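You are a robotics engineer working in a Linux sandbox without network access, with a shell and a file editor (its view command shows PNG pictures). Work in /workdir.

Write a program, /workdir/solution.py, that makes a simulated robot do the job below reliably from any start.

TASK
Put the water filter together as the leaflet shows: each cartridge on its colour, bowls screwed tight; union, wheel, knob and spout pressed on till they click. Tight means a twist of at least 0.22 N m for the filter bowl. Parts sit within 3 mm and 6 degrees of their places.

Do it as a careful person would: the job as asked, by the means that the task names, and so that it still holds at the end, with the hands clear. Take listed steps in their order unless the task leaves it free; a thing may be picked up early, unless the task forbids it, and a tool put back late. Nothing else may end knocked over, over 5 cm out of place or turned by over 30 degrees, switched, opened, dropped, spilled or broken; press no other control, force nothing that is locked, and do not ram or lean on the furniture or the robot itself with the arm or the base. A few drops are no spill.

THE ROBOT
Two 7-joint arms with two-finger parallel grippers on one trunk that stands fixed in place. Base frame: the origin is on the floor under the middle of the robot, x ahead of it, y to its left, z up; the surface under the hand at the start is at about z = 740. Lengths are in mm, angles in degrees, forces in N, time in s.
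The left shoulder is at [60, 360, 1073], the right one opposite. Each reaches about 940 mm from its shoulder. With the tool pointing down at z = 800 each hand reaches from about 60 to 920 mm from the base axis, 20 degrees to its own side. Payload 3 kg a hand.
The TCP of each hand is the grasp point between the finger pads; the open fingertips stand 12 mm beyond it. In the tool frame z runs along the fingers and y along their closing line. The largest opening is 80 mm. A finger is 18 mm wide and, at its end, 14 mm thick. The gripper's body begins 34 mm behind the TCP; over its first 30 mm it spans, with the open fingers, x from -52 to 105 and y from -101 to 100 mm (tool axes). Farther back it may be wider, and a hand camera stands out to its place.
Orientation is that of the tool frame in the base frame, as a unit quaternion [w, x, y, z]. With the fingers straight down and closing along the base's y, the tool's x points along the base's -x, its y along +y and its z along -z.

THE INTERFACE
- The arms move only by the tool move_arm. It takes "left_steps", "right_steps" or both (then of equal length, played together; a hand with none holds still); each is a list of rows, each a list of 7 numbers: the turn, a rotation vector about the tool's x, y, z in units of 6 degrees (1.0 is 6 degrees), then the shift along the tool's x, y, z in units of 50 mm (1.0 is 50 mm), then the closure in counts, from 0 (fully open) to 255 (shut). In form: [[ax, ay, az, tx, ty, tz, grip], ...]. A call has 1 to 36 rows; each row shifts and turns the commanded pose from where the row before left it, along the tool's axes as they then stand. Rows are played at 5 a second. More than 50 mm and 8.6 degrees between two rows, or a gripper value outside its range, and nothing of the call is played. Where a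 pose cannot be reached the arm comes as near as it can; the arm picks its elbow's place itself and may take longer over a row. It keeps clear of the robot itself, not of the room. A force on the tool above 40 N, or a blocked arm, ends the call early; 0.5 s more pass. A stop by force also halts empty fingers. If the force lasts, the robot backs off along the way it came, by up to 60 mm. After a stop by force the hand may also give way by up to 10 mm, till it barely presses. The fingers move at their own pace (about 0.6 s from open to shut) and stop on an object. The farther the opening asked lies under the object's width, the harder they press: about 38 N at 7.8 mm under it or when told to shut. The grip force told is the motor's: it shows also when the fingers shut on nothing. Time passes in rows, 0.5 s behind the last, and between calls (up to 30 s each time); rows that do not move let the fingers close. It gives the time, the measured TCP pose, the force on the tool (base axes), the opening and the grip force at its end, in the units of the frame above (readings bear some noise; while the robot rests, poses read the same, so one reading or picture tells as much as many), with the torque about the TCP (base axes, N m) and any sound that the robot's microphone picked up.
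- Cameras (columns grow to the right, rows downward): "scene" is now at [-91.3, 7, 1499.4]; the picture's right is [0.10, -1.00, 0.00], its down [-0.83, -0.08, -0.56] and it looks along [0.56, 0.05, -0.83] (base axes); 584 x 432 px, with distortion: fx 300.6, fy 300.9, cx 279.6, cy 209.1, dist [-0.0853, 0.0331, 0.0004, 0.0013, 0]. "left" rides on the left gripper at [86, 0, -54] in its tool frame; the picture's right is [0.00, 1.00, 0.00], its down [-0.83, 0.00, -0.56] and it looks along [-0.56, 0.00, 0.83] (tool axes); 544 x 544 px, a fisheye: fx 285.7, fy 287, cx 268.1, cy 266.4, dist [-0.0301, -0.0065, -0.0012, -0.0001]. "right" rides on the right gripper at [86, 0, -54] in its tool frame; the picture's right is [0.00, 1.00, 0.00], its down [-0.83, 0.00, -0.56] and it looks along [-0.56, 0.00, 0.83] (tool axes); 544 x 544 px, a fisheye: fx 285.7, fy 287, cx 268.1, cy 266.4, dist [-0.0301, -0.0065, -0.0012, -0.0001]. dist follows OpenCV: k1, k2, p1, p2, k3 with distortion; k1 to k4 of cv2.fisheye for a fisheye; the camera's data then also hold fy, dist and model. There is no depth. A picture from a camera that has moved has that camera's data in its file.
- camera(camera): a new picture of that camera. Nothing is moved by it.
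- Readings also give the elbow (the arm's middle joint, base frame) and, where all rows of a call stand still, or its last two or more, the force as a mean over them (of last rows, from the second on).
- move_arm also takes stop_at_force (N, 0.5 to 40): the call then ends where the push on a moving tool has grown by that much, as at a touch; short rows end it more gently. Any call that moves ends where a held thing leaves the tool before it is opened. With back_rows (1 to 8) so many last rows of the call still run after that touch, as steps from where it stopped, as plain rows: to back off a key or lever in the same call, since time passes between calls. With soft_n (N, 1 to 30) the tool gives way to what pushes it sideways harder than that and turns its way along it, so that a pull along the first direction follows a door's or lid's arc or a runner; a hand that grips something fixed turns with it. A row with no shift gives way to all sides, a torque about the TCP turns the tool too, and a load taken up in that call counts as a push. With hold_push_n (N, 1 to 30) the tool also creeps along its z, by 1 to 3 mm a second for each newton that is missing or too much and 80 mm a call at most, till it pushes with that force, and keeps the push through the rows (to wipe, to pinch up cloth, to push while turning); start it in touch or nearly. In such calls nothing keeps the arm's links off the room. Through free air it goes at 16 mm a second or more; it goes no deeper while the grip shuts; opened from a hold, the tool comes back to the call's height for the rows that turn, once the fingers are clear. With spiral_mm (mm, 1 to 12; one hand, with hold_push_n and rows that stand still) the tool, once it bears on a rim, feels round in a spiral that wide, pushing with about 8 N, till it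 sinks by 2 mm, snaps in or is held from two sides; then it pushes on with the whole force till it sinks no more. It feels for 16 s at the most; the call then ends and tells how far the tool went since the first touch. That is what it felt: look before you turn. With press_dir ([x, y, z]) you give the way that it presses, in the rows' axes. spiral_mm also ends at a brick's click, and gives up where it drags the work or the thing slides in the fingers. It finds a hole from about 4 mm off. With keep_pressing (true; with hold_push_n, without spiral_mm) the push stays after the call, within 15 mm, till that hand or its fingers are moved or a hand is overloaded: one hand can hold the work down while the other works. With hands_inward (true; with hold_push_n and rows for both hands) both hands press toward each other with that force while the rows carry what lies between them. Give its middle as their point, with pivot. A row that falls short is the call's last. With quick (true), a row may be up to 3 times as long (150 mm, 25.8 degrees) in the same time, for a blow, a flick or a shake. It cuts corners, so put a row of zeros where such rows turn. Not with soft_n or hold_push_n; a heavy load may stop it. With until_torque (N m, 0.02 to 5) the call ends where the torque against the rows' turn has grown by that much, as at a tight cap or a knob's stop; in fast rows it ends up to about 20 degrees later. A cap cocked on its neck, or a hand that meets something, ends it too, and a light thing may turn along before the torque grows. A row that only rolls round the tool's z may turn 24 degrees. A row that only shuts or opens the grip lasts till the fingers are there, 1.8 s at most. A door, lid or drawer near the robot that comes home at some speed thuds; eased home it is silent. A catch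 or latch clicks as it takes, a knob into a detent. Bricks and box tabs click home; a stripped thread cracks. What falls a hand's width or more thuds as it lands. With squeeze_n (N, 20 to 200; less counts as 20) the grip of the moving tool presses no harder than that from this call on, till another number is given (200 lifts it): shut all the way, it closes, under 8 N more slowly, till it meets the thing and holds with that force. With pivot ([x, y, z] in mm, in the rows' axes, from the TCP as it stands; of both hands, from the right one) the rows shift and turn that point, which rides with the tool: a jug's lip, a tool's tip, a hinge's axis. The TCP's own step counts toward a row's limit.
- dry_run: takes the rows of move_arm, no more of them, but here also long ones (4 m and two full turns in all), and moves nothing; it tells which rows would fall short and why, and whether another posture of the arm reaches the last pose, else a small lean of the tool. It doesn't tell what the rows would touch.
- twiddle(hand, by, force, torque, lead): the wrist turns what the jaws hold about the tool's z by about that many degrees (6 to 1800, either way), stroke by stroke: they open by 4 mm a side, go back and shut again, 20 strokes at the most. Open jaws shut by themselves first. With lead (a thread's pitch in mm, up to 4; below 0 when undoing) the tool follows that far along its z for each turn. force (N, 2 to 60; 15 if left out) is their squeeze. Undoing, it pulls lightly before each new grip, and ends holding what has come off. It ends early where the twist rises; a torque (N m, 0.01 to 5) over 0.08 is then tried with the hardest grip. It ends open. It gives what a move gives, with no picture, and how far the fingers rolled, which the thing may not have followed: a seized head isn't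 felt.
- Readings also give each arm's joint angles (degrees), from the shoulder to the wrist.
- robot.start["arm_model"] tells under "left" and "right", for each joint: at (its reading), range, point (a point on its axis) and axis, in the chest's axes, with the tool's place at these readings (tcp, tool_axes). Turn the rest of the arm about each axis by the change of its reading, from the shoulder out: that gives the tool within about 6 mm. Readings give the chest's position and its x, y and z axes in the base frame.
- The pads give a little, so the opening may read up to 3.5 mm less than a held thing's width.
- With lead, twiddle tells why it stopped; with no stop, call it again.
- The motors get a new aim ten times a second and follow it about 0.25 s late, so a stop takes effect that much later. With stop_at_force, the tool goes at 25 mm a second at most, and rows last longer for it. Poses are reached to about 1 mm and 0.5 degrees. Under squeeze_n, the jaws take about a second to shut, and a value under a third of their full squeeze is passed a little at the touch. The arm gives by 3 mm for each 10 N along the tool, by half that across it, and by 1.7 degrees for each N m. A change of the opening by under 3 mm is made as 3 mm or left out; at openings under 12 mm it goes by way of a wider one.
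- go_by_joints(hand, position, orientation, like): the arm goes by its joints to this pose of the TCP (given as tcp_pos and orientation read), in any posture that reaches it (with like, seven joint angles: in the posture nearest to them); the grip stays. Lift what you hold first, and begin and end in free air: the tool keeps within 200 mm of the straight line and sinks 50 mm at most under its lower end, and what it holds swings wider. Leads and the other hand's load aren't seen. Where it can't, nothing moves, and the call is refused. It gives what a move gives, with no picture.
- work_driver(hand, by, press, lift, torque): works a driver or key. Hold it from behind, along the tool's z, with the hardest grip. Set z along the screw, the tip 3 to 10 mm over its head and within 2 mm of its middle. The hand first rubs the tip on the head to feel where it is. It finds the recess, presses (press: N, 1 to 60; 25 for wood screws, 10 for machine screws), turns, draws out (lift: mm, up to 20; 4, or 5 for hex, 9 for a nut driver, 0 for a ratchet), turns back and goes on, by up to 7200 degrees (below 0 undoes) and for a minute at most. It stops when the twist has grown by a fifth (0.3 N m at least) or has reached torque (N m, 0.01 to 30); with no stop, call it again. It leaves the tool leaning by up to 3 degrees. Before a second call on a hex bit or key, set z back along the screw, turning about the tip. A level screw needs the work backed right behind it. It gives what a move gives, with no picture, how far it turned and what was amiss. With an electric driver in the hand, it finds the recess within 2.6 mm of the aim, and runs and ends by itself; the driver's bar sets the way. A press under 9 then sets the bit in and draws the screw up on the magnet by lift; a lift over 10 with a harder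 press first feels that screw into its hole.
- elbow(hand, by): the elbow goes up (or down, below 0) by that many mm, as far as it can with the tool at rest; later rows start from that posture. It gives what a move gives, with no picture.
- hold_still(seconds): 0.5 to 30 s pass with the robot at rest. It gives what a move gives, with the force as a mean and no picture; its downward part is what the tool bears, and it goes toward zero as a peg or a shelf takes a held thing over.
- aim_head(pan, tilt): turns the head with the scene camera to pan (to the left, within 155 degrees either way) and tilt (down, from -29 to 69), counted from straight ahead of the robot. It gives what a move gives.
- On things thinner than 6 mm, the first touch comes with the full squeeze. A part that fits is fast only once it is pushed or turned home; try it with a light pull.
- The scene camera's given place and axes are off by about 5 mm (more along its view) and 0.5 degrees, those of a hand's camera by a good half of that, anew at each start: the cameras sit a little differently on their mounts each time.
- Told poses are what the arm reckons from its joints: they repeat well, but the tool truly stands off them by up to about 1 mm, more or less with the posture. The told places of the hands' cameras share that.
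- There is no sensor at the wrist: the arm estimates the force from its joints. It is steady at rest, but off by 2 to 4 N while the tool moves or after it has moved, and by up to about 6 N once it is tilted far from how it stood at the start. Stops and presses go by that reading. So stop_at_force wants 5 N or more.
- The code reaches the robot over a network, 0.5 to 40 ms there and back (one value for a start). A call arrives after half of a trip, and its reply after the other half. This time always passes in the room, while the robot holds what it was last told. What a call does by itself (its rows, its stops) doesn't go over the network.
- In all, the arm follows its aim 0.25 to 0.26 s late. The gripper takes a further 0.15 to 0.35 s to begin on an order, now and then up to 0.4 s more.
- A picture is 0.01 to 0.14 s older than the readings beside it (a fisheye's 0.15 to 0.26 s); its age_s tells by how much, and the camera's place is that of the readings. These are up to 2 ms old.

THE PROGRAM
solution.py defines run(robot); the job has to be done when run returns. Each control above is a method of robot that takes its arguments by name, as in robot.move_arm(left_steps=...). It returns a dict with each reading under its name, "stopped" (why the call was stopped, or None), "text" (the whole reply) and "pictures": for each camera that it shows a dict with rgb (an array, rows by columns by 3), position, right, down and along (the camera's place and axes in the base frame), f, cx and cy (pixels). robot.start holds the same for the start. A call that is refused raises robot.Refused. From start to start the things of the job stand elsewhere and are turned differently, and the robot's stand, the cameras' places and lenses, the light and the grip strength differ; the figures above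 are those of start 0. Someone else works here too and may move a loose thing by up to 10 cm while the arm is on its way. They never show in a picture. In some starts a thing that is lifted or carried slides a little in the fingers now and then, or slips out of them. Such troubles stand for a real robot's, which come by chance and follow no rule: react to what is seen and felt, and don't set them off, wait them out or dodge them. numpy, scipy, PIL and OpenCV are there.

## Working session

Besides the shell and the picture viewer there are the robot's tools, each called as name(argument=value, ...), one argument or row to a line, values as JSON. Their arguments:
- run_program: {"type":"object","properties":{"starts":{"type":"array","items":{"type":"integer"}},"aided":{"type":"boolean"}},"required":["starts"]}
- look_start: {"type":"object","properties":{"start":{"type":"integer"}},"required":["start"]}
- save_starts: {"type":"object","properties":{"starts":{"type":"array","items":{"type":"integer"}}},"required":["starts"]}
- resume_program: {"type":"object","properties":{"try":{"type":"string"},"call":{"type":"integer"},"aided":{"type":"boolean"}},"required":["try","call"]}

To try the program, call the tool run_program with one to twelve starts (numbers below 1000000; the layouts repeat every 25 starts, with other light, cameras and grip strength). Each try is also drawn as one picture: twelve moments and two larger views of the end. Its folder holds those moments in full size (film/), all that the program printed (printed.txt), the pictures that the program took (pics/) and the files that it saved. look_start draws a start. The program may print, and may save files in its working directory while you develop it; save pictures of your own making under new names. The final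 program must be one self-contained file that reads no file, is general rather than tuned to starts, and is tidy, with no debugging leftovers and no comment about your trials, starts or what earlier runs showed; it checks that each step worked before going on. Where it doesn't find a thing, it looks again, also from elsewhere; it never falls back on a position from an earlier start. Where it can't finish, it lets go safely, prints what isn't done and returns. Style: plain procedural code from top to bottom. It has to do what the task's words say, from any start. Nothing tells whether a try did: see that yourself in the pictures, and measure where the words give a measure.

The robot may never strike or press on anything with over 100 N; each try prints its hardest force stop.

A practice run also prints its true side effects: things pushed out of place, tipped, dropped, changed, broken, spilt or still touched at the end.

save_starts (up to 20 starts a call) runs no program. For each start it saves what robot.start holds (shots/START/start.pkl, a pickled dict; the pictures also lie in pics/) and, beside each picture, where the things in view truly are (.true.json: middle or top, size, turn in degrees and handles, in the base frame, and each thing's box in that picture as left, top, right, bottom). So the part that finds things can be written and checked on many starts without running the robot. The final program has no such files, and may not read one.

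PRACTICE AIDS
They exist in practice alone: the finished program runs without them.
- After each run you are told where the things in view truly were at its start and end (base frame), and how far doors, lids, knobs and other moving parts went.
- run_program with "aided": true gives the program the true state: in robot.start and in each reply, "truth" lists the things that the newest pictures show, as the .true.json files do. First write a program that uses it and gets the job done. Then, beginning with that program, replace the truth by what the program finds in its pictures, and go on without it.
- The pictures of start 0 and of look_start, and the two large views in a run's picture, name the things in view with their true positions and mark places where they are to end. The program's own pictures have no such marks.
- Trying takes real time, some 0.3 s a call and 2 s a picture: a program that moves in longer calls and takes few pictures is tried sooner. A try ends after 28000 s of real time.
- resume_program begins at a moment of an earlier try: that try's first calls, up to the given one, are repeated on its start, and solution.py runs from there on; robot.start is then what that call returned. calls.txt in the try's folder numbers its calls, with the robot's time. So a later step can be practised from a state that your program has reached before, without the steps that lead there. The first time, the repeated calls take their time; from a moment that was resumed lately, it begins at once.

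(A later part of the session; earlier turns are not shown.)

```bash
cd /workdir; cat src/30_kit.py src/45_find.py
```

```text
# ---------------------------------------------------------------------------
# The kit. Each part stands along its z, with its origin under its middle.
# ---------------------------------------------------------------------------

TABLE = 740.0
TRAY_TOP = TABLE + 8
PLATE = 35.2
NECKS = [(-92, 30), (0, 30), (92, 30)]
INLET, WHEEL_PIN, KNOB_PIN, SOCKET = (-123.9, -42), (-46, -42), (46, -42), (123.9, -42)
CARTRIDGES = ["cream", "black", "orange"]
TRAY = (320, 240)
FIXTURES = [("holder", -125, -60)] + [(kind, x, y) for kind, y in (("pedestal", -72), ("holder", 6)) for x in (-55, 30, 115)]
SPOUT_STAND = pose_of([-60, -50, 0], turn(Z * -90))
KEYED = ("union", "spout")
REVERSIBLE = (*CARTRIDGES, "strainer")

# The leaflet's steps in their order: what goes where on the base.
STEPS = [{"name": name, "kind": kind, "seat": pose_of([*spot, height])} for name, kind, spot, height in [
    *((f"seal {k + 1}", "seal", neck, PLATE) for k, neck in enumerate(NECKS)),
    *((f"{paint} cartridge", paint, neck, PLATE) for paint, neck in zip(CARTRIDGES, NECKS)),
    *((f"disc {k + 1}", "disc", neck, PLATE + 72.6) for k, neck in enumerate(NECKS)),
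    *((f"bowl {k + 1}", "bowl", neck, 40) for k, neck in enumerate(NECKS)),
    ("strainer", "strainer", INLET, PLATE), ("union", "union", INLET, 46.3),
    ("wheel", "wheel", WHEEL_PIN, 41.3), ("knob", "knob", KNOB_PIN, 41.3), ("spout", "spout", SOCKET, 40)]]

# How far above its seat a part meets what takes it, and how far above its seat it is let go at the most.
ENTRIES = {"seal": (18, 21), **{paint: (25.5, 4) for paint in CARTRIDGES}, "disc": (12.5, 4), "bowl": (13.5, 9),
           "strainer": (22, 12), "union": (11, 7), "wheel": (10.5, 6), "knob": (10.5, 6), "spout": (20, 10)}


def box(low, high, paint):
    return np.array(low, float), np.array(high, float), paint


def base_shape():
    flush, lathes = PLATE + 0.1, []
    for (x, y), paint in zip(NECKS, CARTRIDGES):
        lathes.append(lathe("white", [(24.35, PLATE), (24.35, 53.2), (20.4, 53.2), (20.4, flush, paint), (6, flush),
                                      (6, 58), (3.4, 60.6), (0, 60.6)], (x, y, 0)))
        lathes.append(lathe("white", [(7, flush), (5.8, flush, paint), (0, flush)], (x - 8, y - 40, 0)))
    lathes.append(lathe("white", [(18, PLATE), (16.7, PLATE, "red"), (16.7, 46.6), (12.95, 46.6, "white"), (12.95, 57.2),
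                                  (7.3, 57.2), (7.3, PLATE)], (*INLET, 0)))
    for pin, paint in ((WHEEL_PIN, "green"), (KNOB_PIN, "blue")):
        lathes.append(lathe("white", [(12, PLATE), (10.85, PLATE, paint), (10.85, 40.85), (3.85, 40.85, "grey"),
                                      (3.85, 51.7), (0, 51.7)], (*pin, 0)))
    lathes.append(lathe("metal", [(11.6, PLATE), (11.6, 60), (6.85, 60), (6.85, PLATE)], (*SOCKET, 0)))
    return make_shape(lathes, [box((-150, -70, 0), (150, 70, PLATE - 0.1), "white")])


def cap(paint, radius, height, chamfer):
    return lathe(paint, [(0, 0), (radius, 0), (radius, height - 0.7 * chamfer), (radius - 1.2 * chamfer, height), (0, height)])


def cartridge_shape(paint):
    return make_shape([lathe(paint, [(7.5, 0), (18.5, 0), (18.5, 1.4, "white"), (18.5, 7.4, paint), (18.5, 77.6, "white"),
                                     (18.5, 83.6, paint), (18.5, 85), (7.5, 85), (7.5, 0)])])


def spout_shape():
    rise = [(0, -29.5 + 29.5 * np.cos(a), 95.5 + 29.5 * np.sin(a)) for a in np.radians(np.arange(0, 91, 15))]
    fall = [(0, -47 + 15 * np.cos(a), 110 + 15 * np.sin(a)) for a in np.radians(np.arange(90, 181, 22.5))]
    foot = lathe("metal", [(0, 0), (4.7, 0), (4.7, 20.5), (9, 20.5), (9, 39.8), (4.9, 39.8)])
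    mouth = lathe("metal", [(4.9, 0), (4.9, 17.5), (0, 17.5)], fall[-1], -Z)
    return make_shape([foot, mouth] + pipe("metal", np.array([(0, 0, 39.8), *rise, *fall]), 4.9))


def fixture(kind, x=0, y=0):
    profile = [(28, 0), (28, 8), (22.6, 8), (22.6, 10.7), (0, 10.7)] if kind == "pedestal" else [(10.3, 0), (10.3, 13), (6.6, 13), (6.6, 0)]
    return lathe("mat", profile, (x, y, 0))


def leaflet_shape():
    corners = np.array([(6, -210, 0), (306, -210, 0), (306, 210, 0), (6, 210, 0), (6, -210, 0)], float)
    return make_shape(pipe("white", corners, 0.2), [box((0, -210, -1), (306, 210, 0), "white")], spacing=6)


SHAPES = {
    "base": base_shape(),
    "leaflet": leaflet_shape(),
    "holder": make_shape([fixture("holder")]),
    "pedestal": make_shape([fixture("pedestal")]),
    "fixtures": make_shape([fixture(*entry) for entry in FIXTURES]),
    "seal": make_shape([lathe("black", [(25.2, 0), (29.1, 0), (29.1, 4.9), (25.2, 4.9), (25.2, 0)])]),
    **{paint: cartridge_shape(paint) for paint in CARTRIDGES},
    "disc": make_shape([lathe("grey", [(0, 0), (6, 0), (6, 12.4), (20.9, 12.4), (20.9, 20.8), (18.8, 22), (0, 22)])]),
    "bowl": make_shape([lathe("blue", [(25.6, 0), (28.4, 0), (28.4, 18), (25.6, 18), (25.6, 0)]),
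                        lathe("glass", [(28.5, 18), (28.5, 93)]),
                        lathe("blue", [(0, 93), (28.4, 93), (28.4, 98.5), (17.2, 98.5), (17.2, 114.4), (0, 114.4)])]),
    "strainer": make_shape([lathe("metal", [(0, 0), (6.7, 0), (6.7, 32.8), (0, 32.8)])]),
    "union": make_shape([cap("red", 16.9, 31.5, 2.8),
                         lathe("red", [(5.4, 16), (5.4, 26), (4.4, 34), (0, 34)], (0, 0, 23), -X)]),
    "wheel": make_shape([cap("green", 15.9, 17, 1.5)]),
    "knob": make_shape([cap("blue", 12.6, 23.5, 1.5)]),
    "spout": spout_shape(),
}


def hand_boxes(width):
    """The gripper in its tool frame: fingers first, then body, connector, camera and wrist."""
    half = width / 2
    fingers = [box((-9, half, -6), (9, half + 14, 12), "black"), box((-10.5, half + 5, -14), (10.5, half + 20, -6), "white"),
               box((-10.5, half + 10, -35), (10.5, half + 27, -14), "white")]
    fingers += [box((low[0], -high[1], low[2]), (high[0], -low[1], high[2]), paint) for low, high, paint in fingers]
    return fingers + [box((-20, -102, -60), (20, 102, -34), "white"), box((-27, -102, -115), (27, 102, -60), "white"),
                      box((-54, -18, -80), (-20, 18, -43), "black"), box((70, -18, -84), (109, 18, -47), "black"),
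                      box((27, -8, -100), (80, 8, -68), "black"), box((-46, -46, -270), (46, 46, -100), "white"),
                      box((-85, -85, -162), (0, 0, -116), "white")]


def hand_shape(width, count=None):
    return {"faces": np.zeros((0, 11)), "boxes": hand_boxes(width)[:count], "middle": np.zeros(3), "radius": 1e4}
# ---------------------------------------------------------------------------
# Finding things: by their paint first, then by their edges.
# ---------------------------------------------------------------------------

# From log colours: green to red, warm to cool, dark to bright. A tint is counted from the table's wood and has a spread.
TINT_AXES = np.float32([(1, -1.55, 0.55), (0, -1, 1), (1 / 3, 1 / 3, 1 / 3)])
TINTS = {
    "white": (0.0, 0.19, 0.2, 0.04, 0.06, 0.4),
    "red": (0.82, 0.03, -0.7, 0.25, 0.13, 0.7),
    "green": (-0.85, -0.23, -0.5, 0.25, 0.14, 0.7),
    "blue": (-0.18, 0.70, -0.7, 0.17, 0.18, 0.7),
    "orange": (0.07, -0.63, -0.7, 0.11, 0.18, 0.7),
    "cream": (-0.10, -0.09, -0.2, 0.04, 0.10, 0.55),
    "black": (-0.12, 0.10, -1.4, 0.15, 0.13, 0.3),
    "grey": (-0.015, 0.25, -0.35, 0.035, 0.05, 0.35),
    "metal": (-0.02, 0.17, -0.3, 0.07, 0.07, 0.55),
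    "mat": (-0.235, 0.09, -0.25, 0.04, 0.06, 0.45),
    "wood": (0.0, -0.02, -0.1, 0.02, 0.08, 0.4),
}
WOOD_BY_WHITE = (-0.015, -0.23, 0.06)
TURNED = {"base": 3, "leaflet": 2, "union": 8, "spout": 4}
REST_TILTS = {"leaflet": (-60,), "disc": (0, 37, 90, 180), "bowl": (90, 0), "strainer": (0, 90), "union": (0, 20, 45, 90, 180),
              "spout": (0, 90), "wheel": (0, 20, 90), "knob": (0, 20, 90), "seal": (0, 15), **{paint: (0, 90) for paint in CARTRIDGES}}
REST_HEIGHTS = {"base": (TABLE,), "leaflet": (TABLE,), "seal": (TRAY_TOP + 8, TRAY_TOP, TABLE)}
ON_BASE = (TABLE + PLATE, TABLE + PLATE + 9, TABLE + PLATE + 18)
SHINY = ("spout", "strainer")
CONVINCING, DOUBTFUL = 0.4, 0.25
PITCH = 2.0
FLOOR_PLAN = grid(np.arange(0, 1200, PITCH), np.arange(-900, 1000, PITCH), [TABLE])[:, :, 0]


def cells_of(points):
    index = np.round((points[..., :2] - FLOOR_PLAN[0, 0, :2]) / PITCH).astype(int)
    return index[..., 0].clip(0, FLOOR_PLAN.shape[0] - 1), index[..., 1].clip(0, FLOOR_PLAN.shape[1] - 1)


def distance_to(area):
    return cv2.distanceTransform(np.uint8(~area), cv2.DIST_L2, cv2.DIST_MASK_PRECISE) * PITCH


def add_paints(view):
    """Adds, for each paint, how sure each pixel is to be of it and not of the table or a tray."""
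    logs = np.log(cv2.GaussianBlur(view["rgb"].astype(np.float32), (0, 0), 0.8) + 4)
    tint = logs @ TINT_AXES.T
    palm = project(view, apply(view["gripper"][1], grid([20], np.arange(-30, 31, 5), [-42, -46, -50]).reshape(-1, 3)))
    table = project(view, FLOOR_PLAN[::3, ::3].reshape(-1, 3))
    sample, wood = lookup(tint, table[lookup(view["clear"], table) > 0.99]), lookup(tint, palm).mean(0) + WOOD_BY_WHITE
    for spread in (0.03, 0.02, 0.02, 0.02):
        weight = np.exp(-0.5 * (((sample - wood) / [spread, 0.06, 0.4]) ** 2).sum(1))
        wood = (weight @ sample + 20 * wood) / (weight.sum() + 20)
    tint -= np.float32(wood)
    thin_dark = cv2.morphologyEx(tint[..., 2], cv2.MORPH_BLACKHAT, np.ones((9, 9), np.uint8))
    tint[..., 2] = np.maximum(tint[..., 2] - np.maximum(thin_dark - 0.15, 0), -1.4)
    like = {name: np.exp(-0.5 * (((tint - np.float32(t[:3])) / np.float32(t[3:])) ** 2).sum(2)) for name, t in TINTS.items()}
    ground = {"wood": 2 * like["wood"], "mat": 2 * like["mat"]}
    sure = {name: value / (value + sum(v for key, v in ground.items() if key != name) + 0.05) for name, value in like.items()}
    smooth = cv2.GaussianBlur(logs[..., 1], (0, 0), 1.5)
    steps = 4.5 * sum(slope ** 2 for slope in np.gradient(smooth))
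    sparkle = cv2.GaussianBlur((cv2.GaussianBlur(logs[..., 1] ** 2, (0, 0), 1.5) - smooth ** 2 - steps).clip(0), (0, 0), 1)
    sure["metal"] = np.maximum(sure["metal"], sparkle / (sparkle + 0.005))
    view["paints"] = {PAINT[name]: np.uint8(255 * value) for name, value in sure.items()}


def bodies(things):
    return [(SHAPES[thing["kind"]], thing["pose"]) for thing in things]


def among(thing, things):
    return any(thing is other for other in things)


def forget(cell, thing):
    cell["things"] = [other for other in cell["things"] if other is not thing]


def middle_of(thing):
    return apply(thing["pose"], SHAPES[thing["kind"]]["middle"])


def skin_of(thing):
    return apply(thing["pose"], SHAPES[thing["kind"]]["skin"][:, :3])


def hull_in(view, points):
    return cv2.convexHull(project(view, points).round().astype(np.int32))


def uncovered(view, things, table):
    """The part of a picture that lies over the table and shows neither the gripper nor one of these things."""
    mask = cv2.fillConvexPoly(np.zeros_like(view["clear"]), hull_in(view, table + 12 * unit(table.mean(0) - table)), 1) * view["clear"]
    for thing in things:
        hull = hull_in(view, skin_of(thing))
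        cv2.polylines(cv2.fillConvexPoly(mask, hull, 0), [hull], True, 0, 3)
    return mask


def paint_volume(views, masks, paints, points):
    """For each paint, how much of it the pictures show in line with each point of a grid."""
    rows = points.reshape(-1, *points.shape[-2:])
    size, sparse = rows.shape[1::-1], cv2.resize(rows, (rows.shape[1] // 4, len(rows)))
    totals, weights = dict.fromkeys(paints, 0), 255 * 0.3 / 400 ** 2
    for view, mask in zip(views, masks):
        pixels = cv2.resize(np.float32(project(view, sparse)), size)
        nearness = cv2.resize(np.float32(np.linalg.norm(sparse - view["pose"][:3, 3], axis=2) ** -2), size)
        weight = nearness * cv2.remap(mask, pixels, None, cv2.INTER_NEAREST)
        weights += weight
        for paint in paints:
            totals[paint] += weight * cv2.remap(view["paints"][paint], pixels, None, cv2.INTER_LINEAR)
    return {paint: ((total / weights / 255) ** 2).reshape(points.shape[:-1]) for paint, total in totals.items()}


def floors_of(kind):
    return REST_HEIGHTS.get(kind, (TABLE, TRAY_TOP))


def rest_poses(kind, floors, step):
    """The ways in which a thing may rest on floors of these heights, each with its middle over the origin."""
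    shape, poses = SHAPES[kind], []
    for tilt in REST_TILTS.get(kind, (0,)):
        level = tilt % 180 == 0
        count = 1 if level and kind not in TURNED else int(np.clip(3 * shape["radius"] / step, 12, 72))
        yaws = range(-45, 46, 3) if kind == "leaflet" else np.arange(count) * 360 / count
        spins = [0] if level else {"union": range(0, 360, 45), "spout": (0, 180)}.get(kind, [0])
        for yaw, spin in itertools.product(yaws, spins):
            rotation = turn(Z * yaw) @ turn(Y * tilt) @ turn(Z * spin)
            lowest = (shape["skin"][:, :3] @ rotation[2]).min()
            poses += [pose_of([*-(rotation @ shape["middle"])[:2], floor - lowest], rotation) for floor in floors]
    return poses


def template(shape, gap):
    """Points on a shape that should show their paint, and points a gap beside it that should not."""
    skin, inside = RANDOM.permutation(shape["skin"][shape["skin"][:, 6] != PAINT["glass"]]), []
    paints, counts = np.unique(skin[:, 6], return_counts=True)
    for paint, share in zip(paints, counts ** 0.5 / (counts ** 0.5).sum()):
        own = skin[skin[:, 6] == paint][:int(80 * share) + 1]
        inside += [[*(point[:3] - point[3:6]), paint, share / len(own)] for point in own]
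    beside = skin[skin[:, 6] == paints[counts.argmax()]]
    beside[:, :3] += gap * beside[:, 3:6]
    return np.array(inside), beside[cKDTree(skin[:, :3]).query(beside[:, :3])[0] > 0.85 * gap]


def paint_scores(kind, floors, views, masks, centre, reach, step):
    """A grid of places, how well the paint agrees with a thing at each, and its rest poses at their best places, best first."""
    shape, poses = SHAPES[kind], rest_poses(kind, floors, step)
    gap, bias = 6 + shape["radius"] / 12, 1.0 if kind in SHINY else 0.7
    inside, beside = template(shape, gap)
    rim = int((1.1 * shape["radius"] + 6) / step) + 3
    top = max(apply(pose, beside[:, :3])[:, 2].max() for pose in poses)
    xs, ys = (middle + step * np.arange(-(half // step) - rim, half // step + rim + 1) for middle, half in zip(centre, reach))
    volume = paint_volume(views, masks, set(inside[:, 3]), np.moveaxis(grid(xs, ys, np.arange(TABLE, top + step, step)), 2, 0))
    places = grid(xs[rim:-rim], ys[rim:-rim])
    best, ranked = np.zeros(places.shape[:2], np.float32), []
    for pose in poses:
        score, footprint = np.zeros_like(best), cKDTree(apply(pose, shape["skin"][:, :3])[:, :2])
        level = beside[footprint.query(apply(pose, beside[:, :3])[:, :2], distance_upper_bound=gap)[0] > 0.45 * gap][:50]
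        marks = np.vstack([inside, np.column_stack([level[:, :3], level[:, 6], np.full(len(level), -bias / len(level))])])
        cells = np.round((apply(pose, marks[:, :3]) - TABLE * Z) / step + [rim, rim, 0]).astype(int).clip(0)
        for (i, j, k), (paint, weight) in zip(cells, marks[:, 3:]):
            score += np.float32(weight) * volume[paint][k, i:i + score.shape[0], j:j + score.shape[1]]
        best = np.maximum(best, score)
        ranked.append((score.max(), shifted(pose, [*places.reshape(-1, 2)[score.argmax()], 0])))
    return places, best, [pose for _, pose in sorted(ranked, key=lambda entry: -entry[0])]


def shown_share(view, points, others):
    """The share of some points that a picture shows, and that other things don't hide."""
    eye, shown = view["pose"][:3, 3], lookup(view["clear"], project(view, points)) > 0.5
    if shown.any():
        shown &= cast_all(others, eye, unit(points - eye))[0] > np.linalg.norm(points - eye, axis=1) - 1
    return shown.mean()


def skin_sample(thing):
    skin = skin_of(thing)
    return skin[::len(skin) // 40 + 1]


def best_views(views, thing, count, others=()):
    """Near views that show a thing well, from different sides."""
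    points, toward = skin_sample(thing), np.array([view["pose"][:3, 3] for view in views]) - middle_of(thing)
    worth = np.array([shown_share(view, points, ()) for view in views]) ** 2 / np.linalg.norm(toward, axis=1)
    for rank, k in enumerate(np.argsort(-worth)):
        worth[k] *= 0.1 + shown_share(views[k], points, others) if rank < 2 * count else 0.1
    chosen = []
    while len(chosen) < count and worth.max() > 0:
        chosen.append(worth.argmax())
        worth *= np.minimum(1, 0.5 + angle_between(toward, toward[chosen[-1]]) / 60)
        worth[chosen] = 0
    return [views[k] for k in chosen]


def paint_match(shape, pose, views, others):
    """The share of a shape's visible skin that shows its paint."""
    skin = RANDOM.permutation(shape["skin"][shape["skin"][:, 6] != PAINT["glass"]])[:300]
    points, normals, found = apply(pose, skin[:, :3]), skin[:, 3:6] @ pose[:3, :3].T, []
    for view in views:
        eye = view["pose"][:3, 3]
        rays, pixels = unit(points - eye), project(view, points)
        shown = ((rays * normals).sum(1) < -0.35) & (lookup(view["within"], pixels) > 0.99)
        shown &= cast_all([(shape, pose), view["gripper"], *others], eye, rays)[0] > np.linalg.norm(points - eye, axis=1) - 2
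        found += [lookup(view["paints"][paint], pixels[shown & (skin[:, 6] == paint)]) for paint in set(skin[shown, 6])]
    return np.concatenate(found).mean() if found else 0.0


def tilt_of(pose):
    return angle_between(pose[:3, 2], Z)


def askew(pose):
    return abs((tilt_of(pose) + 45) % 90 - 45)


def reversed_pose(thing):
    """The pose of a thing turned end for end."""
    return thing["pose"] @ pose_of(2 * Z * SHAPES[thing["kind"]]["middle"], DOWN)


def point_along(thing, direction):
    if thing["kind"] in REVERSIBLE and thing["pose"][:3, 2] @ direction < 0:
        thing["pose"] = reversed_pose(thing)


def bore_evidence(thing, views):
    """Above 0 where the pictures show a dark bore in a cap's foot or none in its top, below 0 where it is the other way round."""
    rings, evidence = np.array([turn(Z * angle) @ [radius, 0, 0] for radius in (1.5, 8) for angle in range(0, 360, 30)]), 0
    for view, (pose, sign) in itertools.product(views, ((thing["pose"], 1), (reversed_pose(thing), -1))):
        if angle_between(pose[:3, 3] - view["pose"][:3, 3], pose[:3, 2]) < 72:
            middle, face = np.log(lookup(view["image"], project(view, apply(pose, rings))).sum(1) + 12).reshape(2, -1)
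            note("  bore", sign, round(float(face.min() - middle.mean()), 2))  #DEBUG
            evidence += sign * (np.clip(face.min() - middle.mean(), 0, 0.4) - 0.1)
    return evidence


def doubts(kind, pose, scale=1.0):
    """The ways in which a resting thing may be off a guessed pose."""
    radius, spin = SHAPES[kind]["radius"], TURNED.get(kind, 0)
    if kind in ("base", "leaflet"):
        return scale * freedoms((radius / 40, radius / 40, 0.5), (0, 0, spin))
    tilt = min(7, 150 / radius) / (3 if abs(pose[2, 2]) > 0.99 else 1)
    return scale * np.vstack([freedoms((2, 2, 1)), freedoms(tilt=(tilt, tilt, spin), axes=pose[:3, :3]).reshape(-1, 6)])


def settle(thing, views, things, scale=1.0):
    """The thing drawn onto the edges in the pictures, with a rating from 0 to 1 of how well they show it."""
    kind, shape = thing["kind"], SHAPES[thing["kind"]]
    others = [(SHAPES[other["kind"]], thing["pose"] @ other["seat"] if kind == "base" and "seat" in other else other["pose"])
              for other in things if other is not thing]
    views = best_views(views, thing, 4, others)
    if not views:
        return {**thing, "rating": 0.0}
    pose, matched = fit_pose(shape, thing["pose"], views, doubts(kind, thing["pose"], scale), others)
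    if kind == "strainer" and askew(pose) < 8:
        square = turn_onto(pose[:3, 2], Z * np.sign(pose[2, 2]) if abs(pose[2, 2]) > 0.5 else pose[:3, 2] * [1, 1, 0])
        pose = nudged(pose, np.r_[0, 0, 0, turn_vector(square)], apply(pose, shape["middle"]))
        pose, matched = refine_pose(shape, pose, views, freedoms((1, 1, 1), (0, 0, 2)), others)
    painted = paint_match(shape, pose, views, others)
    return {**thing, "pose": pose, "rating": matched * painted ** 0.5, "matched": matched, "painted": painted}


def most_credible(guesses, floors):
    """The best rated guess at a thing, with less for a pose that is an odd one to rest in."""
    merits = []
    for thing in guesses:
        hovering = np.abs(skin_of(thing)[:, 2].min() - floors).min()
        odd = 0.06 * np.clip(hovering - 1.5, 0, 6) + 0.01 * np.clip(askew(thing["pose"]) - 2, 0, 8) + 0.15 * (tilt_of(thing["pose"]) > 150)
        merits.append(thing["rating"] * (1 - odd))
    return guesses[np.argmax(merits)]


def identify(kind, floors, views, masks, things, place, step):
    """The best rated pose of a thing that lies at about this place."""
    radius, guesses, tilts = SHAPES[kind]["radius"], [], []
    for pose in paint_scores(kind, floors, views, masks, place, (4 * step, 4 * step), step)[2]:
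        ends = apply(pose, np.diag([radius * (kind in TURNED), 0, radius]))
        if all(np.abs(ends - other).max() > 6 for _, other in guesses) and tilts.count(round(tilt_of(pose))) < 2 + (kind in TURNED):
            guesses.append((pose, ends))
            tilts.append(round(tilt_of(pose)))
    best = most_credible([settle({"kind": kind, "pose": pose}, views, things) for pose, _ in guesses], floors)
    for scale in (2.5, 2.5, 1) if best["rating"] > 0.15 else ():
        best = most_credible([best, settle(best, views, things, scale)], floors)
    return best


def search(kind, floors, views, things, table, likely, count=1, hints=()):
    """The most credible things of a kind apart from those known, given a plan of likely places and some to try first."""
    radius, area = SHAPES[kind]["radius"], FLOOR_PLAN[likely > 0][:, :2]
    covering = [thing for thing in things if kind != "base" and (thing["kind"] != "base" or floors != ON_BASE)]
    masks, step = [uncovered(view, covering, table) for view in views], max(5, radius // 22)
    places, scores, _ = paint_scores(kind, floors, views, masks, (area.max(0) + area.min(0)) / 2, np.ptp(area, axis=0) / 2, step)
    solid = [thing for thing in covering if thing["kind"] not in ("holder", "pedestal")]
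    likely = likely * np.where(height_map(solid) > 0, 0.5, 1)
    best = scores * likely[cells_of(places)] ** 2
    peaks = np.argwhere((best == ndimage.maximum_filter(best, 5)) & (best > max(0.3 * best.max(), 0.01)))
    found = []
    for rank, place in enumerate([*hints, *places[tuple(peaks.T)][np.argsort(-best[tuple(peaks.T)])[:20]]]):
        thing = identify(kind, floors, views, masks, things, place, step / 2)
        shown = [shown_share(view, skin_sample(thing), bodies(solid)) for view in best_views(views, thing, 4, bodies(solid))]
        thing["credit"] = thing["rating"] * likely[cells_of(middle_of(thing))] * min(1, 0.2 + sum(shown) / 4)
        thing["credit"] *= all(np.linalg.norm(middle_of(thing) - middle_of(other)) > 12 for other in things if other["kind"] == kind)
        rivals = [other for other in found if np.linalg.norm(middle_of(thing) - middle_of(other)) < 0.7 * radius]
        if all(thing["credit"] > other["credit"] for other in rivals):
            found = [other for other in found if not among(other, rivals)] + [thing]
        if rank > count + len(hints) and sum(other["credit"] > CONVINCING for other in found) >= count:
            break
    found.sort(key=lambda thing: -thing["credit"])
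    note(kind, [check(DEBUG["cell"], t) + f" c{t['credit']:.2f}" for t in found[:count + 1]])  #DEBUG
    return [thing for thing in found[:count] if thing["credit"] > 0.8 * DOUBTFUL]


def ground_paints(views, things, table):
    """How much wood and how much tray the pictures show all over the floor plan."""
    masks = [uncovered(view, things, table) for view in views]
    return [paint_volume(views, masks, [PAINT[paint]], FLOOR_PLAN + (height - TABLE) * Z)[PAINT[paint]]
            for paint, height in (("wood", TABLE), ("mat", TRAY_TOP))]


def find_trays(mat):
    """The poses of the trays, from a plan of their paint."""
    painted = ndimage.binary_opening(mat > 0.3, iterations=2)
    patches = ndimage.label(distance_to(painted) < 40)[0] * painted
    sizes, trays = np.bincount(patches.ravel()), []
    for patch in np.flatnonzero(sizes * PITCH ** 2 > 0.4 * TRAY[0] * TRAY[1])[1:]:
        middle, (length, breadth), angle = cv2.minAreaRect(FLOOR_PLAN[patches == patch][:, :2].astype(np.float32))
        trays.append(pose_of([*middle, TRAY_TOP], turn(Z * (angle + 90 * (length < breadth)))))
    return trays


def find_fixtures(views, things, trays):
    """The pedestals and holders, which one of the trays bears."""
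    fits = []
    for tray, yaw in itertools.product(trays, (0, 180)):
        guess = tray @ pose_of(rotation=turn(Z * yaw))
        fits.append(fit_pose(SHAPES["fixtures"], guess, best_views(views, {"kind": "fixtures", "pose": guess}, 5),
                             freedoms((2, 2, 0), (0, 0, 0.6)), bodies(things)))
    rack = max(fits, key=lambda fit: fit[1])[0] if fits else None
    return [{"kind": kind, "pose": rack @ pose_of([x, y, 0])} for kind, x, y in FIXTURES if fits]


def find_table(views):
    """Points along the table's edge."""
    points = grid(np.arange(50, 1300, 8), np.arange(-1200, 1200, 8), [TABLE])[:, :, 0]
    volume = paint_volume(views, [view["clear"] for view in views], [PAINT["wood"], PAINT["mat"]], points)
    top = sum(volume.values())
    patches, _ = ndimage.label(ndimage.binary_opening(ndimage.uniform_filter(top, 3) > 0.15, iterations=4))
    inner = (patches > 0) & (np.bincount(patches.ravel())[patches] > 1000) & ndimage.binary_opening(top > 0.3, iterations=2)
    corners = cv2.convexHull(points[inner][:, :2].astype(np.float32))[:, 0]
    edge = np.linspace(corners, np.roll(corners, 1, 0), 30).reshape(-1, 2)
    return np.column_stack([edge, np.full(len(edge), TABLE)])
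```

```bash
cd /workdir; cat src/05_debug.py; cat dev/st.sh dev/lg.sh; sh dev/st.sh 044_start72 "seal 3" | cut -c1-200
```

```text
import os, time, pickle, gzip  #DEBUG
from PIL import Image  #DEBUG
DEBUG = {"n": 0, "t0": time.time()}  #DEBUG
TRUE_KIND = {'bowl seal':'seal','sediment cartridge':'cream','carbon cartridge':'black','mineral cartridge':'orange','centring disc':'disc','filter bowl':'bowl','inlet strainer':'strainer','hose union':'union','month wheel':'wheel','flow knob':'knob','filter base':'base'}  #DEBUG
def note(*a):  #DEBUG
    with open("log.txt", "a") as f: print(*[np.round(x, 1) if isinstance(x, (np.ndarray, float, np.floating)) else x for x in a], file=f)  #DEBUG
def check(cell, t):  #DEBUG
    m = middle_of(t); s = f"r{t.get('rating', 0):.2f}"; c = [x for x in cell["reading"].get("truth", []) + (DEBUG.get("truth0", []) if not cell["fitted"] else []) if TRUE_KIND.get(x["name"], x["name"].split()[-1]) == t["kind"]]  #DEBUG
    if not c: return s + f" {m.round().astype(int).tolist()} t{tilt_of(t['pose']):.0f}"  #DEBUG
    x = min(c, key=lambda x: np.linalg.norm(m - x["centre"]))  #DEBUG
    return s + f" d{np.linalg.norm(m - x['centre']):.1f} t{tilt_of(t['pose']):.0f}/{x['tilt']}" + (f" y{wrap(heading(t['pose'][:3, 0]) - x['yaw']):.0f}" if t["kind"] in TURNED else "")  #DEBUG
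def snap(views, things, tag, size=220):  #DEBUG
    ims = []  #DEBUG
    for v in views:  #DEBUG
        t = things[0]; c = project(v, middle_of(t)[None])[0]; r = min(260, (SHAPES[t["kind"]]["radius"] + 14) * 290 / np.linalg.norm(v["pose"][:3, 3] - middle_of(t))); k = size / 2 / r  #DEBUG
        im = cv2.warpAffine(v["rgb"], np.array([[k, 0, (r - c[0]) * k], [0, k, (r - c[1]) * k]]), (size, size), flags=cv2.INTER_AREA)  #DEBUG
        for u in things:  #DEBUG
            for p in seen_edges(SHAPES[u["kind"]], u["pose"], v, bodies(o for o in things if o is not u))[1][::2]: cv2.circle(im, tuple(int(x) for x in np.round((p - c + r) * k * 16)), 12, (0, 255, 255), -1, cv2.LINE_AA, 4)  #DEBUG
        cv2.putText(im, f"{DEBUG['n']} {tag} {things[0]['kind']}", (2, 10), 0, .38, (255, 255, 0), 1); ims.append(im)  #DEBUG
    Image.fromarray(np.hstack(ims)).save(f"s{DEBUG['n']:03d}_{tag}_{things[0]['kind']}.jpg", quality=90); DEBUG["n"] += 1  #DEBUG
def keep(cell, name=None):  #DEBUG
    pickle.dump({"calls": DEBUG.get("calls", 0)} | {k: v for k, v in cell.items() if k not in ("robot", "reading", "ground", "clutter", "bare")} | {k: (cell[k].astype(np.float16) if k != "bare" else np.packbits(cell[k])) for k in ("ground", "clutter", "bare") if k in cell}, gzip.open(f"cell{name or len(cell['fitted'])}.pkl.gz", "wb"))  #DEBUG
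def spoil_mode(step):  #DEBUG
    plan = eval(open("/workdir/spoil.txt").read()).get(int(os.getcwd().split("start")[-1].split("_")[0].split("/")[0]), {}) if os.path.exists("/workdir/spoil.txt") else {}  #DEBUG
    return None if step["name"] in DEBUG.setdefault("spoilt", set()) else plan.get(step["name"])  #DEBUG
def spoil_plan(cell, step, thing, hand, move):  #DEBUG
    if spoil_mode(step) in (None, "route", "loose", "deaf"): return move  #DEBUG
    kind, starts = step["kind"], [{**s, OTHER[hand]: s[hand] + np.inf} for s in starts_of(cell, thing)]; stops = stops_for(cell, kind, spoil_mode(step), [cell["base"]["pose"][:3, 3], middle_of(thing) * [1, 0.5, 1]]); DEBUG["spoilt"].add(step["name"])  #DEBUG
    new = min(best_move(kind, starts, stops), best_handover(cell, kind, starts, stops), key=lambda m: m["cost"]); note("SPOIL", step["name"], new["cost"]); cell["unsure"] = True  #DEBUG
    return new if np.isfinite(new["cost"]) else move  #DEBUG
def spoil_carry(cell, step, hand, move):  #DEBUG
    if spoil_mode(step) != "route": return  #DEBUG
    DEBUG["spoilt"].add(step["name"]); park(cell, OTHER[hand]); goal = move["to"] @ move["grip"]; path = route(cell, hand, at_least(goal, safe_height(cell, hand, [goal])))  #DEBUG
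    k = int(np.random.default_rng().integers(1, len(path))); cell["opening"][hand] = 0; follow(cell, hand, path[:k + 1]); set_jaws(cell, hand, move["width"] + 12); note("SPOIL dropped at", load_pose(cell, hand)[:3, 3])  #DEBUG
def restore(cell):  #DEBUG
    if not os.path.exists("/workdir/resume.txt") or cell["reading"]["time_s"] < 1: return 0  #DEBUG
    cell.update(pickle.load(gzip.open(open("/workdir/resume.txt").read().strip()))); cell["ground"] = np.float32(cell["ground"]); cell["clutter"] = np.float32(cell["clutter"])  #DEBUG
    cell["bare"] = np.unpackbits(cell["bare"])[:cell["ground"].size].reshape(cell["ground"].shape) > 0; DEBUG["calls"] = cell.pop("calls"); cell["missed"] = [m for m in cell["missed"] if isinstance(m, tuple)]; cell.setdefault("table", ndimage.binary_fill_holes(ndimage.binary_closing(cell["bare"] | (cell["ground"] > TABLE), iterations=5))); return len(cell["fitted"])  #DEBUG
# st.sh rundir "step name" [all]: the log of one step
awk -v s="== $2" 'index($0,"==")==1{on=(index($0,s)==1)} on' /workdir/runs/$1/log.txt | ( [ -n "$3" ] && cat || grep -v -E '^  (load|base)' ) | sed 's/np.float64//g; s/stopped in row [0-9]* ([a-z]* hand): //; s/the force on the tool changed.*/touch/; s/  */ /g' | cut -c1-130
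# compact log: lg.sh dir from to [all]
if [ -n "$4" ]; then sed -n "$2,$3p" /workdir/runs/$1/log.txt; else sed -n "$2,$3p" /workdir/runs/$1/log.txt | grep -v -E '^  (load|base)'; fi | sed 's/np.float64//g; s/stopped in row [0-9]* ([a-z]* hand): //; s/  */ /g' | cut -c1-150
== seal 3 call 212
inspect left seal r0.65 d1.4 t1/0
seal 3 left cost 2.5 lean 0.0 seat t 323.5 430
 pregrasp r0.62 d1.3 t1/0 moved [-0.1 0. -0.1] paint 0.9 0.9
 down [ 0.4 -0.6 0.2] None
 shut 3.8 35.1 of 3.9
 watch [ 75 -24 290] 7.8 0.9 0.1
 side [-0.7 -1.3 -0.8] 0.7
 insert [ 0.1 0.3 16.8] [-1.3, -0.3, 4.0] 0
 work [ 0.6 -0.8 3.9] [-4.1, 2.8, 19.7]
 work [ 0.8 -0.8 3.7] [-6.6, 3.4, 28.6]
 work [ 0.5 -1.1 3.8] [-4.5, 1.2, 28.7]
 ! short left [ -2.3 3. -16.3] [ 0.3 0.1 -0.3] [675. 21.9 832.1] [33.0, 44.9, -5.0, 90.8, 4.8, 43.9, -78.3] left joints allow a tu
 seen [-2.1 -4.8 0.5] r0.41 d11.3 t1/14 1.2
 work [2.9 0.7 5.5] [0.9, 3.5, 15.8]
 work [ 3.3 -0.3 2.2] [3.2, 6.1, 27.0]
 work [ 3.2 -0.4 1.9] [10.4, 3.1, 29.1]
 ! short left [ -6.9 5.7 -17.8] [ 1.2 -1.4 -0.6] [676.2 25.1 830.1] [44.1, 47.0, -17.8, 90.0, 16.5, 46.9, -8.7] 1373.0] left joint
 seen [ 1.3 -1. 0.5] r0.27 d9.9 t1/18 0.9
```

```bash
cd /workdir; grep -n "!" runs/044_start73/log.txt | grep -v "snap\|twiddle" | cut -c1-260 | head -30; echo; grep -n "!\|surveyed" runs/044_start74/log.txt | grep -v "snap\|twiddle" | cut -c1-260 | head -30
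```

```text
65:   ! move_arm None stopped in row 4 (left hand): the force on the tool passed its limit at 45 N (the readings are from after the stop); the commanded pose is now the measured one
67:   ! move_arm None stopped in row 5 (left hand): the force on the tool passed its limit at 48 N (the readings are from after the stop); the commanded pose is now the measured one

15:surveyed call 122 169.8 288
340:surveyed call 876 1724.8 2115
```

```bash
cd /workdir; sh dev/lg.sh 044_start73 48 85 all; echo; sh dev/lg.sh 044_start74 322 350
```

```text
 base [0.2 0.3 0. ] -0.0 [0.73, 0.72, 0.73]
 seen [-0.2 -0.4 -0. ] r0.72 d1.7 t1/0 1.3
== seal 3 call 202
inspect left seal r0.70 d2.3 t1/0
seal 3 left cost 2.5 lean 0.0 seat t 317.3 438
 pregrasp r0.62 d2.1 t1/0 moved [-0.1 -0.4 0.2] paint 0.8 0.9
 down [ 0.1 0.3 -0.2] None
 shut 4.0 37.3 of 3.9
 base [0.5 0.2 0.6] -0.0 [0.71, 0.72, 0.74]
 watch [ 30 -24 400] 10.8 0.9 0.2
 base [ 0. -0.2 -0.3] -0.0 [0.72, 0.72, 0.72]
 side [ 0.6 -0.6 -0.1] 0.7
 load [0.2 0.1 0.7] [-0.6 -0.8 0. ] 0.6
 load [0.2 0.1 0.8] [-0.7 -0.8 -0.1] 0.6
 load is r0.00 d1.7 t1/0 w 4.0
 insert [ 0.6 -0.7 16.8] [0.4, -1.9, 0.7] 0
 work [ 1. -0.4 9.7] [-2.2, 1.1, 10.2]
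 ! move_arm None the force on the tool passed its limit at 45 N (the readings are from after the stop); the commanded pose is now the measured one
 work [ 0.5 -0.2 6.8] [-0.1, -3.3, 1.3]
 ! move_arm None the force on the tool passed its limit at 48 N (the readings are from after the stop); the commanded pose is now the measured one
 work [ 0.5 0.2 -1.1] [0.3, -1.3, 0.5]
 base [ 0.4 -0.1 0.4] 0.1 [0.72, 0.72, 0.72]
 seen [-1.1 -0. -0.5] r0.75 d1.4 t1/0 1.1
== cream cartridge call 241
inspect left cream r0.53 d1.9 t0/0
cream cartridge left cost 0.0 lean 0.0 seat t 377.9 500
 pregrasp r0.54 d2.0 t0/0 moved [-0. 0. -0.] paint 0.9 0.8
 down [ 0.4 -0.2 -1.1] None
 shut 37.0 37.4 of 37.0
 base [-0.9 0.4 -1.1] 0.0 [0.79, 0.79, 0.8]
 watch [ 90 -24 340] 7.1 0.9 0.0
 base [-0.2 -0.2 -0.1] -0.0 [0.76, 0.77, 0.77]
 side [ 1.7 -0.2 0.3] 0.6
 load [ 0.6 -0.5 0.2] [0. 0.5 0. ] 0.6
 load [ 0.7 -0.4 0.1] [ 0.5 0.1 -0. ] 0.6
 load is r0.00 d1.5 t1/0 w 37.0
 insert [ 0.1 -0. 0.3] [0.3, -1.2, 1.5] 0
 base [0. 0.1 0.1] 0.0 [0.75, 0.75, 0.74]

 side [ 0.4 0.9 -0.8] 0.7
 insert [-0. -0.8 0.7] [2.7, 2.6, 3.7] 0
 press [ 0.8 -0.3 1.3] [2.4, 0.5, 5.0] 0
 seen [-0. -0.1 -0.2] r0.57 d1.9 t0/0 0.0
== union call 775
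inspect left union r0.26 d70.3 t3/0 y-1
union left cost 4.2 lean 20.0 seat t 1613.9 1977
 pregrasp r0.15 d70.3 t3/0 y-1 moved [-0. -0. -0.] paint 0.0 0.4
inspect left union r0.01 d61.6 t0/0 y166
leaflet ['r0.80 [770, 134, 874] t60 c0.62']
union ['r0.65 d0.9 t1/0 y0 c0.65', 'r0.00 d59.2 t18/0 y-16 c0.00']
wheel ['r0.57 d1.7 t1/0 c0.57']
knob ['r0.64 [548, -441, 754] t4 c0.64']
spout ['r0.35 [394, -296, 814] t1 c0.35', 'r0.17 [712, -98, 811] t3 c0.17']
surveyed call 876 1724.8 2115
inspect left union r0.52 d0.9 t1/0 y0
union left cost 3.4 lean 20.0 seat t 1766.6 2142
 pregrasp r0.54 d1.0 t1/0 y0 moved [-0. -0.1 -0. ] paint 0.9 0.9
 down [-0.4 -0.1 -0.6] None
 shut 32.6 36.7 of 33.8
 watch [165 -24 290] 10.7 0.8 0.3
 side [-0.6 1.9 0.3] 0.8
```

```bash
cd /workdir; for d in runs/039_* runs/041_* runs/044_*; do for k in 1 2 3; do s=$(sh dev/st.sh $(basename $d) "seal $k" | grep -E "insert|work|seen" | sed -E 's/ insert \[ *([^]]*)\].*/I[\1]/; s/ work \[ *[^ ]+ +[^ ]+ +([^]]*)\].*/w\1/; s/ seen \[ *([^]]*)\] (r[^ ]*) (d[^ ]*) (t[^ ]*).*/S[\1] \2 \3 \4;/' | tr '\n' ' '); echo "$(basename $d | cut -c10-) $k $s" | cut -c1-330; done; done
```

```text
50 1 I[0.3 -0.4 17.1] w1.6 w-0.7 S[-0. -0.9 -0.4] r0.66 d0.6 t2/0; 
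50 2 I[0.3 0.4 15.8] w-0.4 S[-0.2 -0.2 -0.2] r0.70 d1.0 t2/0; 
50 3 I[0.5 0.4 16.7] w-0.8 S[-0.3 -0.8 -0.3] r0.67 d0.7 t2/0; 
52 1 I[0.2 -0.5 15.2] w-0.8 S[0.5 -0.2 -0.2] r0.71 d1.2 t1/0; 
52 2 I[0.4 -0.3 16. ] w-0.9 S[0.2 -0.7 -0.1] r0.72 d1.5 t1/0; 
52 3 I[0.1 -0.7 16. ] w16.6 w-0.7 S[-0.2 -0.7 0. ] r0.72 d1.5 t1/0; 
53 1 I[0.4 -0.5 16.5] w-0.9 S[0.8 -0.4 -0.2] r0.55 d0.4 t1/0; 
53 2 I[0. -0.2 15.5] w-0.9 S[0.3 -0.8 -0.4] r0.57 d0.7 t1/0; 
53 3 
54 1 I[-0.3 0. 17.2] w2.9 w-0.9 S[0.5 -0.3 -0. ] r0.69 d1.2 t1/0; 
54 2 I[0.2 0.8 16.3] w-1.  S[0.6 0.4 -0.3] r0.74 d1.5 t1/0; 
54 3 I[0.1 0.2 16.9] w3.5 w-1.4 S[-0. -0.4 -0.6] r0.72 d0.4 t1/0; 
55 1 I[-0.1 -0.3 16.7] w0.7 S[1.1 -0.9 0.2] r0.70 d1.3 t1/0; 
55 2 I[-0. 0.1 15.9] w7.6 w-0.8 S[0.2 0.1 -0.5] r0.71 d0.9 t1/0; 
55 3 I[-0.1 -0. 16.4] w-0.6 S[0.2 -0.6 -0.4] r0.71 d1.3 t0/0; 
56 1 I[0.2 -0.2 16.7] w-1.3 S[-0. -0.3 -0.5] r0.71 d1.3 t1/0; 
56 2 I[0.4 -0.9 15.5] w15.7 w15.8 w-0.8 S[-0.4 -1. -0.1] r0.69 d2.6 t2/0; 
56 3 I[0.5 0.1 14.9] w10.3 w-1.  S[0.4 -0.9 -0.4] r0.70 d1.0 t2/0; 
57 1 I[0.2 -0.5 17.1] w7.1 w-0.6 S[0.3 -0.3 -0.3] r0.71 d1.7 t0/0; 
57 2 I[-0.2 -0.8 16.4] w-1.1 S[0.9 -0.7 -0.2] r0.69 d1.0 t1/0; 
57 3 I[0.4 0. 16.2] w0.2 S[0. 0.1 -0.2] r0.72 d0.7 t1/0; 
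58 1 I[0. -0.2 16.6] w11.4 w-0.6 S[-0.1 -0.8 -0.1] r0.57 d1.4 t2/0; 
58 2 I[0.2 -0.3 23.3] I[-0.1 -0.7 22.9] I[-0.8 1.4 21.8] I[1.1 0.7 18.1] w21.4 w19.7 w19.3 S[0.1 0.7 0.6] r0.38 d9.6 t0/20; w3.5 w1.  w2.4 S[-3.7 -1. 0.7] r0.37 d8.3 t1/17; w0.2 S[-0.3 0.1 -0.4] r0.64 d1.9 t2/0; 
58 3 I[0.2 0.3 17.4] w-0.3 S[-0.6 0.4 -0.4] r0.60 d1.5 t1/0; 
59 1 I[0.1 0.4 16.2] w-0.6 S[1. -0.2 -0.2] r0.68 d0.5 t2/0; 
59 2 I[0.3 0. 16.3] w-0.7 S[0.4 -0.7 -0.1] r0.70 d1.5 t1/0; 
59 3 I[-0.2 0.2 17.1] w3.7 w-0.4 S[0.4 0.3 -0. ] r0.74 d1.7 t2/0; 
60 1 I[0.1 0.7 17.2] w1.7 w-1.  S[0.1 -0.4 -0. ] r0.67 d1.3 t1/0; 
60 2 I[-0.4 0.3 16. ] w-1.  S[-0.4 -0.8 -0.3] r0.67 d2.0 t2/0; 
60 3 I[-0.3 -0.2 14.6] w-0.9 S[0.1 0.6 -0.3] r0.70 d2.2 t1/0; 
61 1 I[0.2 -0.1 17.2] w12.4 w-0.7 S[-0.4 -0.6 -0.2] r0.67 d1.1 t1/0; 
61 2 I[0.3 -0.3 16.1] w-0.7 S[0.3 -0.5 0.2] r0.48 d2.1 t1/0; 
61 3 I[0.2 0.4 17.2] w16.5 w16.2 w-0.5 S[0.1 -0.6 0. ] r0.59 d1.0 t1/0; 
62 1 I[-0. -0.3 15.5] w-0.6 S[-0.3 -1.2 -0.3] r0.69 d2.0 t1/0; 
62 2 I[-0.2 0.1 16.4] w-1.3 S[0.4 -0.2 -0. ] r0.72 d0.8 t1/0; 
62 3 I[-0.3 0.1 16.7] w9.6 w-1.2 S[-0.5 -0.5 -0.2] r0.68 d1.6 t0/0; 
72 1 I[0.3 0.2 16.3] w16.5 w15.9 w7.6 S[-3.1 0.8 0.9] r0.50 d9.1 t1/12; w-0.5 S[-0.1 -1.3 -0.2] r0.72 d1.4 t2/0; 
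72 2 I[0.3 -0.5 16.4] w9.6 w-0.5 S[0.3 -0.9 -0.5] r0.66 d2.0 t1/0; 
72 3 I[0.1 0.3 16.8] w3.9 w3.7 w3.8 S[-2.1 -4.8 0.5] r0.41 d11.3 t1/14; w5.5 w2.2 w1.9 S[1.3 -1. 0.5] r0.27 d9.9 t1/18; 
73 1 I[-0.3 -0.6 16.6] w-1.1 S[-0.7 -0.2 -0.1] r0.74 d1.6 t1/0; 
73 2 I[-0.1 -0.8 16.2] w7.1 w-1.1 S[-0.2 -0.4 -0. ] r0.72 d1.7 t1/0; 
73 3 I[0.6 -0.7 16.8] w9.7 w6.8 w-1.1 S[-1.1 -0. -0.5] r0.75 d1.4 t1/0; 
74 1 I[0.4 -0.2 16.7] w-0.8 S[-0.6 -1. -0. ] r0.69 d2.2 t1/0; 
74 2 I[-0.2 0.4 16.8] w3.7 w-0.8 S[0.5 0.6 0.1] r0.49 d0.9 t1/0; 
74 3 I[0.6 -0.1 16.8] w9.1 w-0.7 S[0.1 -0.3 -0.3] r0.68 d1.7 t2/0; 
```

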